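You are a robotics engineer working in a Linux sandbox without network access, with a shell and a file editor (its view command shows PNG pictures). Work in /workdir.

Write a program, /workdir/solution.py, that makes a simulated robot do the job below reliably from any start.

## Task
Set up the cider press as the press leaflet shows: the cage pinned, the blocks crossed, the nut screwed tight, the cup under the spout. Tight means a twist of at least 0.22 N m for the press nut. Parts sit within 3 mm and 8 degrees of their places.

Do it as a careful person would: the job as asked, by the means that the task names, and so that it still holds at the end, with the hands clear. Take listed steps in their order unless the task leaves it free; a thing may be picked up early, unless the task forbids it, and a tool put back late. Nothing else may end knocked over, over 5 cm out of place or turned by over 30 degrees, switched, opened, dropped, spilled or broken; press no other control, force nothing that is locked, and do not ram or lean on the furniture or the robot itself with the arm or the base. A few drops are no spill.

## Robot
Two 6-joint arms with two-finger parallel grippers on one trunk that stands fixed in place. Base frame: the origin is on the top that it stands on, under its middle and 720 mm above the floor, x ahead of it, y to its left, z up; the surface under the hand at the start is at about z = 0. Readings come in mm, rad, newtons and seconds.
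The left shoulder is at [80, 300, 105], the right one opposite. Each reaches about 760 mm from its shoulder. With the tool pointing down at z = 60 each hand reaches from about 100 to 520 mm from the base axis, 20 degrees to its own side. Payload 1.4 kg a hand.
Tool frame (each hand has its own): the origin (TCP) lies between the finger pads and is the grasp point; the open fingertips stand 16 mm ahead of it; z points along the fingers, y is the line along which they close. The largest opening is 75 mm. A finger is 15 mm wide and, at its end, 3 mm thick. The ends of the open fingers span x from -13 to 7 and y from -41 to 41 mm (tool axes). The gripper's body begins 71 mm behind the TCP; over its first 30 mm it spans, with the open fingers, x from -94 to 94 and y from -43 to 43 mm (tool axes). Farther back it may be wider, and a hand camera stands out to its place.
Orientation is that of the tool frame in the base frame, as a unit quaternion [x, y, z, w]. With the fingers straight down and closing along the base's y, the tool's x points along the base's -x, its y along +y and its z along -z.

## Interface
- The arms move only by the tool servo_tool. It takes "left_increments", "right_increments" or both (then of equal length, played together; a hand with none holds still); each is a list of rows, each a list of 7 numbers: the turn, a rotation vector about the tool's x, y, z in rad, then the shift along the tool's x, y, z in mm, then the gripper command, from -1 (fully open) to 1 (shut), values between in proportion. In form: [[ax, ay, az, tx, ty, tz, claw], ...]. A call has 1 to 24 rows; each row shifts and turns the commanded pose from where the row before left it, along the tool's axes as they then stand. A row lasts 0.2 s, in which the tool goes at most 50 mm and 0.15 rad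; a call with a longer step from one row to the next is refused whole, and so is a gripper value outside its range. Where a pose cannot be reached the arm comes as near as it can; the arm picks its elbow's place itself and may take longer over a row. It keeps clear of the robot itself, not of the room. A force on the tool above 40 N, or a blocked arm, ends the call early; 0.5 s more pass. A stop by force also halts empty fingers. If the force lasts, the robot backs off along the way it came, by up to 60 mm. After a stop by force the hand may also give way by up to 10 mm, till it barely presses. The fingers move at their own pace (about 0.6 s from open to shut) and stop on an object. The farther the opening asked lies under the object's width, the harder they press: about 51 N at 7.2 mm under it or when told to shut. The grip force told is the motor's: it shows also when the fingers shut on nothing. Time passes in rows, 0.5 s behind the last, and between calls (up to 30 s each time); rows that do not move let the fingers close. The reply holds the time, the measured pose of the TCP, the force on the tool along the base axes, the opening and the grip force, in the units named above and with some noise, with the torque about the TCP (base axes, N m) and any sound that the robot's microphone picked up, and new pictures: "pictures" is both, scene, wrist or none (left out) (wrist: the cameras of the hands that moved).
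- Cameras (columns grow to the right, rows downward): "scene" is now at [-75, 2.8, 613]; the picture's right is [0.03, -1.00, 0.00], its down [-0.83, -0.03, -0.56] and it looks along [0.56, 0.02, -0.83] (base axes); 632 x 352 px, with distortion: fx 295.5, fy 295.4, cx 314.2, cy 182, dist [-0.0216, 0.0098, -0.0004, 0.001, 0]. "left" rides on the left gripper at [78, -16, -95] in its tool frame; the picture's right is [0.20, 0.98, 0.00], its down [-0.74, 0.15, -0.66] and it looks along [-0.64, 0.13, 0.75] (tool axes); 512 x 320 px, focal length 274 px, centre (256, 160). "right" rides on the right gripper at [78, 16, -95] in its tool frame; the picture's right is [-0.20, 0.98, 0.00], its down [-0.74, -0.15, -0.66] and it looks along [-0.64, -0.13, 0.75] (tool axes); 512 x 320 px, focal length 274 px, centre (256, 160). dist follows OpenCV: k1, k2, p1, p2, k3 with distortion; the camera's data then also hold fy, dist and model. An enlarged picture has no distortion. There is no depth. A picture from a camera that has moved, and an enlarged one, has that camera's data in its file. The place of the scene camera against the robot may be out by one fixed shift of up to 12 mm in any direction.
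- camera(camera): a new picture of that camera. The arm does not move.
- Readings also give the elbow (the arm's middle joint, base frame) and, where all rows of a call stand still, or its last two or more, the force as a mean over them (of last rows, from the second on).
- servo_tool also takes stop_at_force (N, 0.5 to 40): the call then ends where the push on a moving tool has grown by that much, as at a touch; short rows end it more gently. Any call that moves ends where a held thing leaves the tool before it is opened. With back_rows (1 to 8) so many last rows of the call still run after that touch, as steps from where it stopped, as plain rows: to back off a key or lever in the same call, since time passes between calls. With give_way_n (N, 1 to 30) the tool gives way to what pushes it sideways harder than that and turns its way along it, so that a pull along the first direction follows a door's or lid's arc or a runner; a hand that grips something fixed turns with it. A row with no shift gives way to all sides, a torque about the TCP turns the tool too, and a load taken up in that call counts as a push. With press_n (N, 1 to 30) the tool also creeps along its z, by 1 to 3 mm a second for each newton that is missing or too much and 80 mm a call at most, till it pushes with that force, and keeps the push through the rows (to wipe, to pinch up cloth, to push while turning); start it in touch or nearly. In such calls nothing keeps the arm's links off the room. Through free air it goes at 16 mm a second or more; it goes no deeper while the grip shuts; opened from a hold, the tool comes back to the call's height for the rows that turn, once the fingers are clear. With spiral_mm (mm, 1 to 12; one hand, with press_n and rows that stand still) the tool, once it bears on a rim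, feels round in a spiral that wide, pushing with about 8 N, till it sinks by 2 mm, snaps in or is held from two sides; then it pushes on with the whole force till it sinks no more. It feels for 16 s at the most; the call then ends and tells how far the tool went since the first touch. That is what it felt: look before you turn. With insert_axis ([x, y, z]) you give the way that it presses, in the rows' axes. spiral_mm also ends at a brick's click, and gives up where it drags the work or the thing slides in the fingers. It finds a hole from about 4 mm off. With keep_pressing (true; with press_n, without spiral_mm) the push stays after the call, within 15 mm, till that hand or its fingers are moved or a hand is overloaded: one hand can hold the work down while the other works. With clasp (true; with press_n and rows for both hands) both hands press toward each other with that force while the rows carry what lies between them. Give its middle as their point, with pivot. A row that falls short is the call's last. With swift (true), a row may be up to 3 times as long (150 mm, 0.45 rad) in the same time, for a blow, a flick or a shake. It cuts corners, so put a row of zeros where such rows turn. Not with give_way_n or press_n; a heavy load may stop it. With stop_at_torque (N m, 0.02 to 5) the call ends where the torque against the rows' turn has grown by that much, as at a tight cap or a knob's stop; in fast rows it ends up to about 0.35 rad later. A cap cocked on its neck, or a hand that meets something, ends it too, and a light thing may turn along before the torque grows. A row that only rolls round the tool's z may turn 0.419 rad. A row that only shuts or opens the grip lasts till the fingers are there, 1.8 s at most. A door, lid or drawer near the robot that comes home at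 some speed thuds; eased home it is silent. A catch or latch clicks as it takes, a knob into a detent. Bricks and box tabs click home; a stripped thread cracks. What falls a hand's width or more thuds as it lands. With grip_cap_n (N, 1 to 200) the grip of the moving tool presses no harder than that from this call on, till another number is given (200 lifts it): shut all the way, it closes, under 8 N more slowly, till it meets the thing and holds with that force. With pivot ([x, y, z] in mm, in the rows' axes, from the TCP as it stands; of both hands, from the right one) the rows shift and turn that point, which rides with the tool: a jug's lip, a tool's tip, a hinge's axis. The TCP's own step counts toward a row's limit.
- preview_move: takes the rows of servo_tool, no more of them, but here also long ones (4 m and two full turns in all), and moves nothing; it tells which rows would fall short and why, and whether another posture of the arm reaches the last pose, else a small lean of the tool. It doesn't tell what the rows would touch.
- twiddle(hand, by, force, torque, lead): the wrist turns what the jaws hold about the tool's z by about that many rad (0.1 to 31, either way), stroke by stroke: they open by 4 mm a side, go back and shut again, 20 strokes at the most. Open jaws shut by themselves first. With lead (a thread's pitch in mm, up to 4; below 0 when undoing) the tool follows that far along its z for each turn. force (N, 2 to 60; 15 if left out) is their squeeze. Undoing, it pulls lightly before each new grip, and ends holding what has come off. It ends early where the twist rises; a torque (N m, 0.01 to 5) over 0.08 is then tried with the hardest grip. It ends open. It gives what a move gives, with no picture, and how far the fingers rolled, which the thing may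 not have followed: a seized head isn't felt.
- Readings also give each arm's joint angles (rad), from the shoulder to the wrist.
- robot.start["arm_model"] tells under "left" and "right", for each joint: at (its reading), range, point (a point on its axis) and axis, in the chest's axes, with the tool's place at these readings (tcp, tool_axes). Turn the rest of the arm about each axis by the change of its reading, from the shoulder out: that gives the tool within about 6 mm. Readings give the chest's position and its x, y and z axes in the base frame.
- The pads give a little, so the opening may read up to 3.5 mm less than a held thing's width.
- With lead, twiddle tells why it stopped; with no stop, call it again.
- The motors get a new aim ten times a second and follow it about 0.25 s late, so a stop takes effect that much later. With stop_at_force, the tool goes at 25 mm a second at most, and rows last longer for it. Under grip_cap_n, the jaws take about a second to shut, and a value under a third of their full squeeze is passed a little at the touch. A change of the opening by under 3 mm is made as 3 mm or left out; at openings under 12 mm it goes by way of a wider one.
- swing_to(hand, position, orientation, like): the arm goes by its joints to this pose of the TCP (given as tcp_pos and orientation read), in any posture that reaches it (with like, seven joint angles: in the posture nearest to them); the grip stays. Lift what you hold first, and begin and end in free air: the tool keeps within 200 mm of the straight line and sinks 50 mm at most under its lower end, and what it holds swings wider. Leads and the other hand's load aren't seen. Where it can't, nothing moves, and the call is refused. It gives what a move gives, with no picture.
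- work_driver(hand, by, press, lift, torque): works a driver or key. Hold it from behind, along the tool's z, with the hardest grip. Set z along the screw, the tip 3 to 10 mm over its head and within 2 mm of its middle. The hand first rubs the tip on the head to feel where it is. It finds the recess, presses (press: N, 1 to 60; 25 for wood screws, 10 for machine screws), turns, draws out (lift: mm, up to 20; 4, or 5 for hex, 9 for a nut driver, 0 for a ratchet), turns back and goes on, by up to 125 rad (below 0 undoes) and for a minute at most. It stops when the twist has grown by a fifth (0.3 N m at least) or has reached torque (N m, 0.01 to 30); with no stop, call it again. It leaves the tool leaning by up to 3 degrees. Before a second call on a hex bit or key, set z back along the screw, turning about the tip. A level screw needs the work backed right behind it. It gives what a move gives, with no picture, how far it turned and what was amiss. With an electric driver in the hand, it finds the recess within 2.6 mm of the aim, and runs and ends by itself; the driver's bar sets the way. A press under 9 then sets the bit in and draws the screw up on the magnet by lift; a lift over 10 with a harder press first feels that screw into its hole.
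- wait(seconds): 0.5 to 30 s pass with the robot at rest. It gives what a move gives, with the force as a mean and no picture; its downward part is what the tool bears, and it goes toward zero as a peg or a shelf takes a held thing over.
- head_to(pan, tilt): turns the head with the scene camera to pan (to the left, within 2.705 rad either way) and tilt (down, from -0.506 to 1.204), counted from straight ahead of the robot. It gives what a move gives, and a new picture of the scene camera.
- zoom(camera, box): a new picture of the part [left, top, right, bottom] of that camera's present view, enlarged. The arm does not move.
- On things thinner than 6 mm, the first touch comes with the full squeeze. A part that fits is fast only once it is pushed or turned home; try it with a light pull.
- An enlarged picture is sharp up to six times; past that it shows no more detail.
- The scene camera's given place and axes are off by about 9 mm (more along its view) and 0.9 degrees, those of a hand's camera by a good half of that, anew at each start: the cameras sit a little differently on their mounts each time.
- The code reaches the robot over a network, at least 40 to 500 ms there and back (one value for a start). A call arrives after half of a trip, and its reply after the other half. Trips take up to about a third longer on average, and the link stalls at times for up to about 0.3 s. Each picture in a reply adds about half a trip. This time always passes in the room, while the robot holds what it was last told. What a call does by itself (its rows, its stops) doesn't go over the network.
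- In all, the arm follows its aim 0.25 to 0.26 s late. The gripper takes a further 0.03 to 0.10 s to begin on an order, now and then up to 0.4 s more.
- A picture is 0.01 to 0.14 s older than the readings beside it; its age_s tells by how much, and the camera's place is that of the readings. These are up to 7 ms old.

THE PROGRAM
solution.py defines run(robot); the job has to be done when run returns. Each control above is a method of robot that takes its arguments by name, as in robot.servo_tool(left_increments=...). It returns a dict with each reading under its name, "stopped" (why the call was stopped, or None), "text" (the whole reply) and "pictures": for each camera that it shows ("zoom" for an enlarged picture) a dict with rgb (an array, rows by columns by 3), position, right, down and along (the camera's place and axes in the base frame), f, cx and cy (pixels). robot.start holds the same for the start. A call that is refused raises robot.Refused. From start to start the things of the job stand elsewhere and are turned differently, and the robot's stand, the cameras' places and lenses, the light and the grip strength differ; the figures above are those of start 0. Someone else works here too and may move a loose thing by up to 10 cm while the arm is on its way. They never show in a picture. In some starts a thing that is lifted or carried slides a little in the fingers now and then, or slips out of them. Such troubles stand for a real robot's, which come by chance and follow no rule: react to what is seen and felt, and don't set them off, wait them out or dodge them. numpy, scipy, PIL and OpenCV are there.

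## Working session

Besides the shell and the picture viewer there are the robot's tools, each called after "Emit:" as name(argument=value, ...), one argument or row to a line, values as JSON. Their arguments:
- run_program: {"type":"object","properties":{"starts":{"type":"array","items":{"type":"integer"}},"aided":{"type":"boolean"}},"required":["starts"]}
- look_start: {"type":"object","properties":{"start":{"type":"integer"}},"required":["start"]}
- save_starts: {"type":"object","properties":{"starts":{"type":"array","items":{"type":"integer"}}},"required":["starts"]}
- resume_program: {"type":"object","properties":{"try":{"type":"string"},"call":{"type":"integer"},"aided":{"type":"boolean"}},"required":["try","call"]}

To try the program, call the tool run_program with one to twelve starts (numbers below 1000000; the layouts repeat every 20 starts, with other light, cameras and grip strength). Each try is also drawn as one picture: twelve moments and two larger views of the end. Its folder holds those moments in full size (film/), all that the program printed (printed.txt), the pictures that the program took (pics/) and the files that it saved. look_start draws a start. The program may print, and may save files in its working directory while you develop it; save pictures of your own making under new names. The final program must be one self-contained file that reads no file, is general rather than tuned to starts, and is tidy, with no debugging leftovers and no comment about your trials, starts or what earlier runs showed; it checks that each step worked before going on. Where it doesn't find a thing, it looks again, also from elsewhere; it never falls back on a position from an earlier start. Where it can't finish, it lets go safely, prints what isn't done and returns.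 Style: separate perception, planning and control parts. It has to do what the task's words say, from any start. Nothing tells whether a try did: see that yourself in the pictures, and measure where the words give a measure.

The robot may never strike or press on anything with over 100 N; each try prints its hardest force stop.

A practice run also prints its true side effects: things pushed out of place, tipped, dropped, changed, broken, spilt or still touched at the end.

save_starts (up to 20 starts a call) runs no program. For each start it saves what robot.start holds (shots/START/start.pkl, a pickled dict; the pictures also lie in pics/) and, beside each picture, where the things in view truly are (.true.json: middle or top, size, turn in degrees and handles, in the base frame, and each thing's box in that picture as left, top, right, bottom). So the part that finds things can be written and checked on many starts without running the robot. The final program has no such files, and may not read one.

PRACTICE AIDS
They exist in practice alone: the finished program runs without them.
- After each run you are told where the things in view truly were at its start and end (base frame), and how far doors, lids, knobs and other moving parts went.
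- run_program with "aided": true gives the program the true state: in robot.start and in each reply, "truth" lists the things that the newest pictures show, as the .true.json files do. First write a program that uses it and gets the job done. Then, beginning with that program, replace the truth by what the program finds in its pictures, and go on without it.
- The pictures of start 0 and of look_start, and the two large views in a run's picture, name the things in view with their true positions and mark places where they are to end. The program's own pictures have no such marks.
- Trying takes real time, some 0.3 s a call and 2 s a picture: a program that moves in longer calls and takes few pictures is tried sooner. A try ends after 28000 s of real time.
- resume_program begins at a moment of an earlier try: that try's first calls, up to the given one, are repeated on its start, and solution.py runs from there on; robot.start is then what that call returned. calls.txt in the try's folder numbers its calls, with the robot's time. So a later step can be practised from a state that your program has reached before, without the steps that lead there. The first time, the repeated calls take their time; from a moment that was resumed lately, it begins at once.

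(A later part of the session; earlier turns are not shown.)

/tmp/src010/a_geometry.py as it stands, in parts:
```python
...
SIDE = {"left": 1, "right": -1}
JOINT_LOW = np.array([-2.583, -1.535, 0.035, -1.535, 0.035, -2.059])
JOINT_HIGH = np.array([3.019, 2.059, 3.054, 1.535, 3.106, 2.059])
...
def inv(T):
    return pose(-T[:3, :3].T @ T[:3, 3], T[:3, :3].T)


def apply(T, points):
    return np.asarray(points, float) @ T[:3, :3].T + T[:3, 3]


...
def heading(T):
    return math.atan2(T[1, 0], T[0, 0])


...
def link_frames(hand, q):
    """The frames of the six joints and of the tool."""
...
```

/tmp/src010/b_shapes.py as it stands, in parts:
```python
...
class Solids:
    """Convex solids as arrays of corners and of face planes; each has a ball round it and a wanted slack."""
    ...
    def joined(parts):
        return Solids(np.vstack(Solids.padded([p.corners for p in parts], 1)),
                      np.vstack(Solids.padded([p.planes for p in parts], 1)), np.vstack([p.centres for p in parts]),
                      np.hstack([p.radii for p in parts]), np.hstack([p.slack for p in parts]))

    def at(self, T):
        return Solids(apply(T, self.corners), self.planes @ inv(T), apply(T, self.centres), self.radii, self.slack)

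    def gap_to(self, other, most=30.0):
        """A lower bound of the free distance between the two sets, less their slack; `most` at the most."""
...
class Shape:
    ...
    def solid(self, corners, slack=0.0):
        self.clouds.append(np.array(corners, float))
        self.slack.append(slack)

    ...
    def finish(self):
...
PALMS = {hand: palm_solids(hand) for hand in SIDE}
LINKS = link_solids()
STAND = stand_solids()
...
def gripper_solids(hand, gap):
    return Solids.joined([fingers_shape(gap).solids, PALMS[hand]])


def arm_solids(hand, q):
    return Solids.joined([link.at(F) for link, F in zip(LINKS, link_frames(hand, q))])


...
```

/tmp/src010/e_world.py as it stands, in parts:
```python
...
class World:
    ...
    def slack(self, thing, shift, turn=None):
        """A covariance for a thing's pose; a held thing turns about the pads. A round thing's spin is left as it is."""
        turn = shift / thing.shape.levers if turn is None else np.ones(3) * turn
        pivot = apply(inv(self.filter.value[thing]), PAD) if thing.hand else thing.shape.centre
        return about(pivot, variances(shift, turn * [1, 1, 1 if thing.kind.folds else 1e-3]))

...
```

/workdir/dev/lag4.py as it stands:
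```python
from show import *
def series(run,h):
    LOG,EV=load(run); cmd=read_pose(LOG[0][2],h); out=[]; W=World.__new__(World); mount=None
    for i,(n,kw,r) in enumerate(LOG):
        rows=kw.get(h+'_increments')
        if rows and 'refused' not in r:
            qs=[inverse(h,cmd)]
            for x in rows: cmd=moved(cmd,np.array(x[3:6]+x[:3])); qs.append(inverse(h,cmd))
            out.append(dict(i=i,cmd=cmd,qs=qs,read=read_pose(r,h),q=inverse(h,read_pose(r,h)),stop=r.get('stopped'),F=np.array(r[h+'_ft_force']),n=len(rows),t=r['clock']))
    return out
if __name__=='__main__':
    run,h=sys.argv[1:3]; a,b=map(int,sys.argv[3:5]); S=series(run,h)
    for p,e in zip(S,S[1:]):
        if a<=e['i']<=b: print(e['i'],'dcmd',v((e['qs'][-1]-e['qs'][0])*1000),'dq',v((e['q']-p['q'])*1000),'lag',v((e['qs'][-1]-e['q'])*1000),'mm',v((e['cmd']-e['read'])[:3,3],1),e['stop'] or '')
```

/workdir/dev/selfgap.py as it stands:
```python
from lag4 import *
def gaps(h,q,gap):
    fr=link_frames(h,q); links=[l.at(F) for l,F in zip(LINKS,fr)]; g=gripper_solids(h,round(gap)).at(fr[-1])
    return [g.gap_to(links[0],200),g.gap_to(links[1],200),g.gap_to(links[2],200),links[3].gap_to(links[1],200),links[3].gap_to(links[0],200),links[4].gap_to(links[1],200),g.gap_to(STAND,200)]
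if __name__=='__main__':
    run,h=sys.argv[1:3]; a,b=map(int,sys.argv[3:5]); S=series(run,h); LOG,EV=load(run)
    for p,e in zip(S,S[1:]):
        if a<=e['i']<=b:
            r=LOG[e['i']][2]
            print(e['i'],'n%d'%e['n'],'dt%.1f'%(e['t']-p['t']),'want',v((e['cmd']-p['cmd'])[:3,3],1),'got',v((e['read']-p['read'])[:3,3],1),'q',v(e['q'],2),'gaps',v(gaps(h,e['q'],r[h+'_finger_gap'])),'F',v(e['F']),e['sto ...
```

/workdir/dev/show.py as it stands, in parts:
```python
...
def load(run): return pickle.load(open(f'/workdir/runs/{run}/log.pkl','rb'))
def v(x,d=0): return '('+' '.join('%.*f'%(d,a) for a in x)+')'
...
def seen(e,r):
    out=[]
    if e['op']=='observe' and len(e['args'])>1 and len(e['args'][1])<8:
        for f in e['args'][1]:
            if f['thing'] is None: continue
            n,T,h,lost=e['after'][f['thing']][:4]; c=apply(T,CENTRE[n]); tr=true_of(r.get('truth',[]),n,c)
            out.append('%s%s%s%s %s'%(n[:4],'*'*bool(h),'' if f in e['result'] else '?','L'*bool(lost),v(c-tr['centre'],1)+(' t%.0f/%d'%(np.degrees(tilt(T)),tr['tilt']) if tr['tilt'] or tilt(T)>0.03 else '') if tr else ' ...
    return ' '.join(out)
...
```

View /workdir/tmp/m.png

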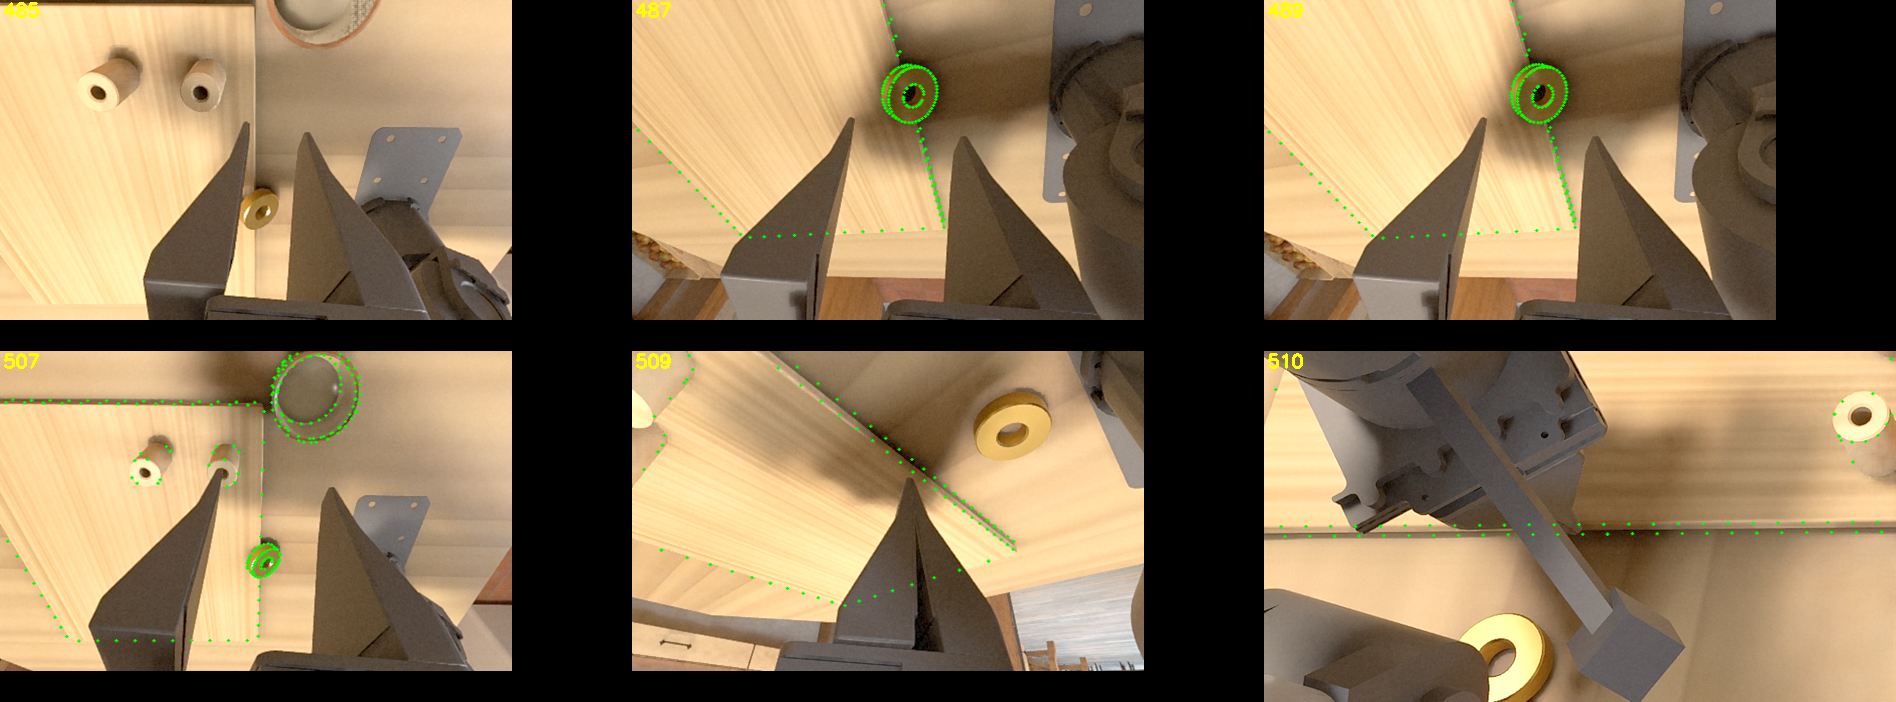

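```bash
cd /workdir; export OMP_NUM_THREADS=1; cat dev/selfscan.py; python3 - <<'E'
import sys; sys.path.insert(0,'dev')
from show import *
for run in (22,23,27,28,29,33):
    LOG,EV=load('010_start%d'%run); ops=[e for e in EV if e['tag']=='op' and e['after']]; out=[]
    for c in (9,13,17,21,25,100,300,10**4):
        es=[e for e in ops if e['call']<=c and any(x[0]=='press' for x in e['after'])]
        if es: P=[x[1] for x in es[-1]['after'] if x[0]=='press'][0]; out.append('%s %.1f'%(v(P[:2,3]-[292,-155]),np.degrees(heading(P))))
    print(run,' | '.join(out))
LOG,EV=load('010_start33'); r=LOG[851][2]; q=np.delete(r['left_joint angles'],2); F=link_frames('left',q)
G=gripper_solids('left',54).at(F[-1]); P=PALMS['left'].at(F[-1]); qo=np.delete(r['right_joint angles'],2)
print('other arm',G.gap_to(arm_solids('right',qo),200),arm_solids('left',q).gap_to(arm_solids('right',qo),200),'arm-stand',Solids.joined([l.at(f) for l,f in zip(LINKS,F)][2:]).gap_to(STAND,200))
for c in P.corners: print(apply(inv(F[2]),c).min(0).round(),apply(inv(F[2]),c).max(0).round())
E
sed -n '/^def palm_solids/,/^def link_solids/p' src/b_shapes.py
```

```text
from selfgap import *
best=[]
for run in sys.argv[1:]:
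    LOG,EV=load(run)
    for h in SIDE:
        S=series(run,h)
        for p,e in zip(S,S[1:]):
            if e['q'] is None: continue
            r=LOG[e['i']][2]; g=gaps(h,e['q'],r[h+'_finger_gap']); want=(e['cmd']-p['cmd'])[:3,3]; got=(e['read']-p['read'])[:3,3]
            short=e['t']-p['t']<0.2*e['n']+0.35 and not e['stop']
            if short or norm(want-got)>13: print(run[4:],h[0],e['i'],'S' if short else '-',v(want),v(got),'room %.2f'%joint_room(e['q']),v(g),(e['stop'] or '')[:20])
            best.append((g,run,h,e['i']))
for k in range(7): print(k,[('%.0f'%b[0][k],b[1][9:],b[3]) for b in sorted(best,key=lambda b:b[0][k])[:6]])
22 (-11 -9) 0.2 | (5 -1) 0.1 | (0 2) -0.4 | (1 1) -0.5 | (-1 -2) -1.0 | (-2 -1) -0.9 | (-2 -0) -0.8
23 (5 -13) -0.2 | (10 -5) -0.2 | (7 -4) -0.5 | (6 -4) -0.5 | (6 -5) -0.7 | (5 -5) -0.7 | (5 -6) -0.5
27 (7 4) 0.2 | (3 -4) 0.2 | (-10 -3) -0.5 | (-11 -3) -0.6 | (-10 -7) -1.0 | (-12 -7) -1.0 | (-12 -6) -1.0
28 (-7 -2) -0.8 | (6 -0) -1.0 | (-5 -4) -1.4 | (-8 -5) -1.6 | (-7 -9) -2.7 | (-8 -11) -2.9 | (-8 -12) -2.9
29 (-5 14) 0.5 | (-3 4) 0.4 | (3 8) 0.8 | (1 7) 0.9 | (-0 7) 1.1 | (1 9) 1.4 | (1 10) 1.4
33 (0 -1) 0.3 | (-4 1) 0.4 | (4 4) 0.9 | (1 4) 1.2 | (1 4) 1.2 | (2 5) 1.4 | (2 6) 1.5
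other arm 33.21669374362634 25.692568898584682 arm-stand 4.579716419310159
[ -5.  -2. 279.] [118. 111. 387.]
[-11. -10. 274.] [ 70.  70. 352.]
[ 28. -79. 307.] [116.  16. 355.]
[  80. -100.  325.] [138. -48. 376.]
def palm_solids(hand):
    """In tool axes: the finger rails, the motor, and the camera on its stalk."""
    s = Shape()
    s.brick((-94, 8), (-45, 45), (-62, -90), slack=3)
    s.cylinder(30, -145, -90, (-44, 0), slack=4)
    s.brick((-20, 85), sorted((6 * SIDE[hand], -22 * SIDE[hand])), (-113, -128), slack=5)
    s.brick((74, 108), sorted((SIDE[hand], -33 * SIDE[hand])), (-97, -130), slack=5)
    return s.finish().solids


def link_solids():
```

```bash
cd /workdir; export OMP_NUM_THREADS=1; python3 - <<'E'
s=open('dev/selfgap.py').read()
s=s.replace("links[3].gap_to(links[1],200),links[3].gap_to(links[0],200),links[4].gap_to(links[1],200),g.gap_to(STAND,200)]","links[1].gap_to(MAST,200),links[2].gap_to(MAST,200),Solids.joined(links[3:]).gap_to(STAND,200),g.gap_to(STAND,200)]")
s=s.replace("def gaps(","_s=Shape(); _s.solid([[x + dx, y, z] for x, z in ((0, 0), (-110, 480)) for dx in (-45, 35) for y in (-40, 40)], slack=10); MAST=_s.finish().solids\ndef gaps(")
open('dev/selfgap.py','w').write(s)
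E
cd dev; python3 selfscan.py 010_start{22,23,27,28,29,33} | cut -c1-170 | tail -42
```

```text
start27 r 739 - (279 151 -315) (92 300 -314) room 0.14 (200 160 41 172 192 200 200) 
start27 r 750 - (-192 173 66) (-261 -30 46) room 0.24 (146 101 42 110 101 187 81) 
start27 r 751 - (-149 -14 -11) (-86 -122 -13) room 0.22 (59 40 43 200 54 39 19) 
start27 r 760 - (19 -23 -2) (30 -1 -1) room 0.53 (46 55 38 199 61 45 36) 
start27 r 773 - (79 -259 304) (221 -101 324) room 0.46 (200 166 38 200 200 200 200) 
start27 r 774 - (-36 -36 -4) (4 -50 1) room 0.69 (190 194 38 196 200 200 200) 
start28 l 32 - (5 -2 41) (-2 1 29) room 0.19 (200 177 33 174 192 200 200) 
start28 l 488 S (-5 3 -33) (-1 1 -1) room 0.27 (-9 6 38 161 174 139 35) 
start28 l 490 - (-11 10 37) (-2 -0 39) room 0.12 (-2 20 44 161 175 178 42) 
start28 l 491 - (106 91 301) (183 46 270) room 0.71 (184 167 37 185 194 200 200) 
start28 l 506 - (-118 -208 -279) (-172 -163 -274) room 0.12 (36 55 40 200 180 150 83) 
start28 l 508 - (31 100 -91) (-13 119 -67) room 0.41 (2 17 35 200 200 114 35) 
start28 l 511 - (-11 10 37) (-1 0 37) room 0.26 (3 28 38 200 200 150 46) 
start28 l 512 - (98 94 334) (187 40 305) room 0.71 (184 168 38 190 200 200 200) 
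start28 r 449 - (5 -2 40) (0 -0 26) room 0.45 (200 200 19 196 200 200 200) 
start29 l 773 - (240 337 153) (78 408 150) room 0.69 (193 192 37 197 200 200 200) 
start29 r 101 - (2 3 36) (-1 -2 22) room 0.59 (200 158 31 116 126 200 129) 
start29 r 507 - (3 0 40) (-1 0 24) room 0.27 (200 200 41 200 200 200 200) 
start29 r 528 - (10 -2 39) (-3 1 27) room 0.57 (5 29 38 178 189 152 45) 
start29 r 597 - (3 -2 36) (-2 0 23) room 0.65 (200 200 21 200 200 200 200) 
start29 r 634 - (34 47 -0) (23 41 -6) room 0.31 (134 92 41 181 180 200 186) 
start29 r 642 - (1 1 39) (1 1 26) room 0.16 (135 70 43 196 181 200 194) 
start29 r 656 - (1 1 39) (2 0 26) room 0.16 (135 70 43 196 181 200 193) 
start29 r 702 - (22 -22 -2) (34 -15 2) room 0.33 (99 76 42 198 197 200 181) 
start33 l 875 - (341 221 104) (341 224 89) room 0.27 (200 162 34 169 179 200 200) 
start33 r 601 - (7 1 45) (-1 -2 23) room 0.34 (200 200 14 183 200 200 200) 
start33 r 674 - (2 -1 35) (-1 0 21) room 0.47 (200 200 19 200 200 200 200) 
start33 r 826 - (-16 19 62) (-25 -2 62) room 0.10 (139 103 37 194 165 192 124) 
start33 r 829 - (-50 -165 137) (93 -149 134) room 0.70 (187 176 38 192 200 200 200) 
start33 r 933 - (215 174 -284) (6 281 -277) room 0.15 (200 147 44 123 133 200 200) 
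start33 r 934 - (2 23 -20) (-16 17 -21) room 0.11 (200 152 45 112 127 200 200) 
start33 r 944 - (-260 77 46) (-224 -148 52) room 0.17 (41 55 43 200 64 48 56) 
start33 r 953 - (19 -21 1) (25 -0 -1) room 0.49 (49 53 37 197 71 54 34) 
start33 r 969 - (69 -212 333) (208 -92 329) room 0.43 (200 161 38 200 200 200 200) 
start33 r 970 - (-43 -37 -25) (0 -57 -26) room 0.72 (185 178 38 192 200 200 200) 
0 [('-9', '28', 488), ('-9', '28', 486), ('-3', '28', 41), ('-3', '28', 42), ('-2', '28', 490), ('-2', '28', 38)]
1 [('6', '28', 488), ('7', '28', 486), ('8', '27', 22), ('17', '28', 508), ('18', '22', 20), ('18', '27', 20)]
2 [('4', '29', 327), ('4', '29', 328), ('4', '29', 339), ('4', '29', 324), ('5', '29', 341), ('5', '29', 340)]
3 [('20', '33', 848), ('20', '33', 851), ('21', '33', 874), ('22', '33', 852), ('22', '33', 861), ('22', '33', 858)]
4 [('-4', '23', 623), ('-3', '23', 624), ('-3', '23', 619), ('-3', '23', 622), ('-0', '23', 625), ('2', '23', 616)]
5 [('-4', '23', 613), ('-1', '23', 616), ('-1', '23', 624), ('-1', '23', 623), ('-1', '23', 622), ('-0', '23', 619)]
6 [('17', '33', 952), ('18', '33', 949), ('19', '23', 624), ('19', '27', 759), ('19', '23', 623), ('19', '27', 751)]
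```

```bash
cd /workdir/dev; export OMP_NUM_THREADS=1; python3 - <<'E'
from selfgap import *
LOG,EV=load('010_start33')
for i in (843,848,851,858,861,862,865,868,869,871,872,873,874):
    r=LOG[i][2]
    if 'left_tcp_pos' not in r: continue
    q=np.delete(r['left_joint angles'],2); F=link_frames('left',q); L=[l.at(f) for l,f in zip(LINKS,F)]; G=gripper_solids('left',54).at(F[-1]); qo=np.delete(r['right_joint angles'],2); O=arm_solids('right',qo)
    print(i,v(r['left_tcp_pos'],1),v(q,2),v(gaps('left',q,54),1),'other',v([x.gap_to(O,200) for x in L[2:]+[G]],1))
print(JOINT_LOW,JOINT_HIGH)
r=LOG[623][2] if 0 else load('010_start23')[0][623][2]; print(r['left_tcp_pos'],r['left_joint angles'])
E
```

```text
843 (108.7 -164.8 115.2) (1.62 0.59 1.16 1.16 2.26 1.32) (200.0 193.8 18.4 23.1 14.7 27.0 48.1) other (81.4 13.4 54.2 32.3)
848 (108.5 -164.0 50.1) (1.61 0.61 1.38 0.92 2.23 1.32) (200.0 200.0 8.9 19.8 4.6 27.6 28.3) other (76.4 25.7 60.3 33.2)
851 (108.5 -163.9 50.0) (1.61 0.61 1.38 0.92 2.23 1.32) (200.0 200.0 8.9 19.8 4.6 27.6 28.3) other (76.4 25.7 60.3 33.2)
858 (107.8 -165.2 53.0) (1.62 0.59 1.39 0.90 2.23 1.31) (200.0 200.0 8.9 22.2 3.4 25.3 31.6) other (78.7 26.2 60.5 32.2)
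861 (107.7 -165.2 52.9) (1.62 0.59 1.39 0.90 2.23 1.31) (200.0 200.0 8.9 22.2 3.4 25.3 31.6) other (78.7 26.2 60.5 32.2)
862 (108.7 -162.5 102.5) (1.61 0.59 1.20 1.13 2.23 1.30) (200.0 199.9 17.4 23.4 16.0 27.9 46.4) other (80.1 13.9 56.5 32.5)
865 (110.4 -163.3 112.9) (1.61 0.58 1.17 1.15 2.23 1.29) (200.0 196.3 18.7 25.1 19.7 26.3 46.4) other (83.0 14.7 54.2 32.5)
869 (108.8 -164.9 50.4) (1.61 0.59 1.40 0.89 2.23 1.30) (200.0 200.0 8.8 22.7 4.3 24.7 30.1) other (79.4 26.9 60.8 32.5)
872 (108.8 -164.9 50.3) (1.61 0.59 1.40 0.89 2.23 1.30) (200.0 200.0 8.8 22.3 4.1 25.1 29.1) other (79.0 26.9 60.7 32.5)
873 (109.5 -161.9 102.6) (1.61 0.59 1.20 1.12 2.23 1.30) (200.0 200.0 17.2 24.3 16.5 27.1 45.7) other (81.0 14.6 57.1 33.1)
874 (109.7 -162.6 147.0) (1.61 0.60 1.01 1.29 2.23 1.30) (200.0 170.5 24.0 21.2 28.0 25.2 45.6) other (90.3 15.8 54.7 33.9)
[-2.6 -1.5  0.  -1.5  0.  -2.1] [3.  2.1 3.1 1.5 3.1 2.1]
[357.2, 307.8, 396.8] [-0.019, -0.56, 0.0, 1.669, 0.681, 1.58, -0.012]
```

```bash
cd /workdir/dev; export OMP_NUM_THREADS=1; python3 - <<'E'
from selfgap import *
def part(S,k):
    s=Shape(); s.solid(S.corners[k],slack=S.slack[k]); return s.finish().solids
rows=[]
for run in sorted(glob.glob('/workdir/runs/0[01][089]_*/log.pkl')):
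    run=run.split('/')[-2]
    try: LOG,EV=load(run)
    except Exception: continue
    for i,(n,kw,r) in enumerate(LOG):
        for h in SIDE:
            if h+'_increments' in kw and 'clock' in r:
                q=np.delete(r[h+'_joint angles'],2); F=link_frames(h,q); G=PALMS[h].at(F[-1]); L=LINKS[2].at(F[2]); g=G.gap_to(L,30)
                if g<12: rows.append((g,run,h,i,q,G,L))
rows.sort(key=lambda r:r[0]); seen={}
for g,run,h,i,q,G,L in rows:
    key=(run,h,i//25)
    if key in seen: continue
    seen[key]=1; print('%.1f'%g,run,h,i,v(q[3:],2),v([part(G,k).gap_to(L,60) for k in range(4)]))
E
```

```text
-3.4 008_start10 right 81 (0.87 0.65 -1.55) (53 -3 41 60)
-2.1 008_start10 right 63 (0.88 0.68 -1.18) (54 -2 48 60)
3.0 009_start11 right 210 (0.97 0.68 -1.72) (54 3 45 60)
3.7 010_start29 right 327 (0.93 2.34 0.80) (60 4 55 60)
4.6 010_start29 right 324 (0.96 2.34 0.81) (60 5 57 60)
5.9 008_start4 right 42 (0.89 2.29 1.22) (60 6 43 60)
6.0 010_start23 right 325 (0.82 2.29 1.41) (60 6 31 60)
6.0 010_start23 right 323 (0.82 2.29 1.41) (60 6 31 60)
6.1 008_start13 right 42 (0.90 0.85 1.92) (60 6 22 48)
6.2 008_start13 right 52 (0.88 0.86 1.91) (60 6 22 49)
6.4 010_start23 right 903 (0.59 2.33 1.06) (60 6 41 60)
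6.5 008_start6 right 29 (0.86 2.28 1.40) (60 6 35 60)
6.8 009_start2 right 376 (0.81 2.27 0.78) (60 7 46 60)
7.0 009_start10 right 415 (0.81 2.27 0.85) (60 7 45 60)
7.0 008_start13 right 241 (0.87 2.27 1.31) (60 7 39 60)
7.5 010_start33 right 391 (0.78 2.25 0.82) (60 7 43 60)
7.6 010_start33 right 372 (0.97 2.27 0.85) (60 8 57 60)
7.7 009_start2 right 372 (0.84 2.25 0.78) (60 8 49 60)
8.0 010_start23 right 648 (0.75 2.24 0.99) (60 8 36 60)
8.1 010_start23 right 653 (0.83 2.24 0.99) (60 8 42 60)
8.8 010_start22 right 393 (0.77 2.23 0.59) (60 9 47 60)
8.8 010_start33 left 872 (0.89 2.23 1.30) (60 9 41 60)
8.9 010_start23 left 598 (0.63 2.23 0.88) (60 9 34 60)
8.9 010_start33 left 848 (0.92 2.23 1.32) (60 9 43 60)
8.9 010_start23 right 694 (0.80 2.23 1.26) (60 9 33 60)
9.1 010_start23 right 868 (0.78 2.22 1.07) (60 9 36 60)
9.1 010_start23 right 899 (0.81 2.22 0.83) (60 9 45 60)
9.6 010_start29 right 412 (0.77 2.21 0.57) (60 10 47 60)
9.6 010_start29 right 743 (0.97 2.22 0.65) (60 10 59 60)
9.6 009_start10 right 397 (1.00 2.24 0.89) (60 10 58 60)
9.8 009_start11 right 237 (0.89 2.21 0.94) (60 10 49 60)
9.9 009_start8 left 836 (0.79 2.20 1.00) (60 10 39 60)
10.2 009_start11 right 277 (0.93 2.21 1.00) (60 10 51 60)
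10.2 009_start8 right 276 (0.96 0.93 -1.23) (60 10 54 60)
10.4 009_start11 right 274 (0.93 2.20 1.00) (60 10 51 60)
10.5 010_start29 right 359 (0.90 2.20 0.80) (60 11 53 60)
11.4 010_start28 right 256 (0.72 0.97 -1.08) (60 11 38 60)
11.4 010_start29 right 716 (0.93 2.18 0.56) (60 11 57 60)
11.6 010_start22 right 304 (0.88 0.97 -1.32) (60 12 47 60)
11.6 009_start8 right 528 (0.84 2.17 0.57) (60 12 52 60)
11.7 009_start8 left 817 (0.62 2.18 0.92) (60 12 37 60)
```

```bash
cd /workdir; ls; wc -l src/*.py
```

```text
build.py
dev
old
pics
runs
shots
solution.py
src
start0
tmp
   180 src/a_geometry.py
   432 src/b_shapes.py
   254 src/c_vision.py
   190 src/d_search.py
   260 src/e_world.py
   214 src/f_watch.py
   485 src/g_plan.py
   135 src/h_control.py
   261 src/i_skills.py
   283 src/j_job.py
  2694 total
```

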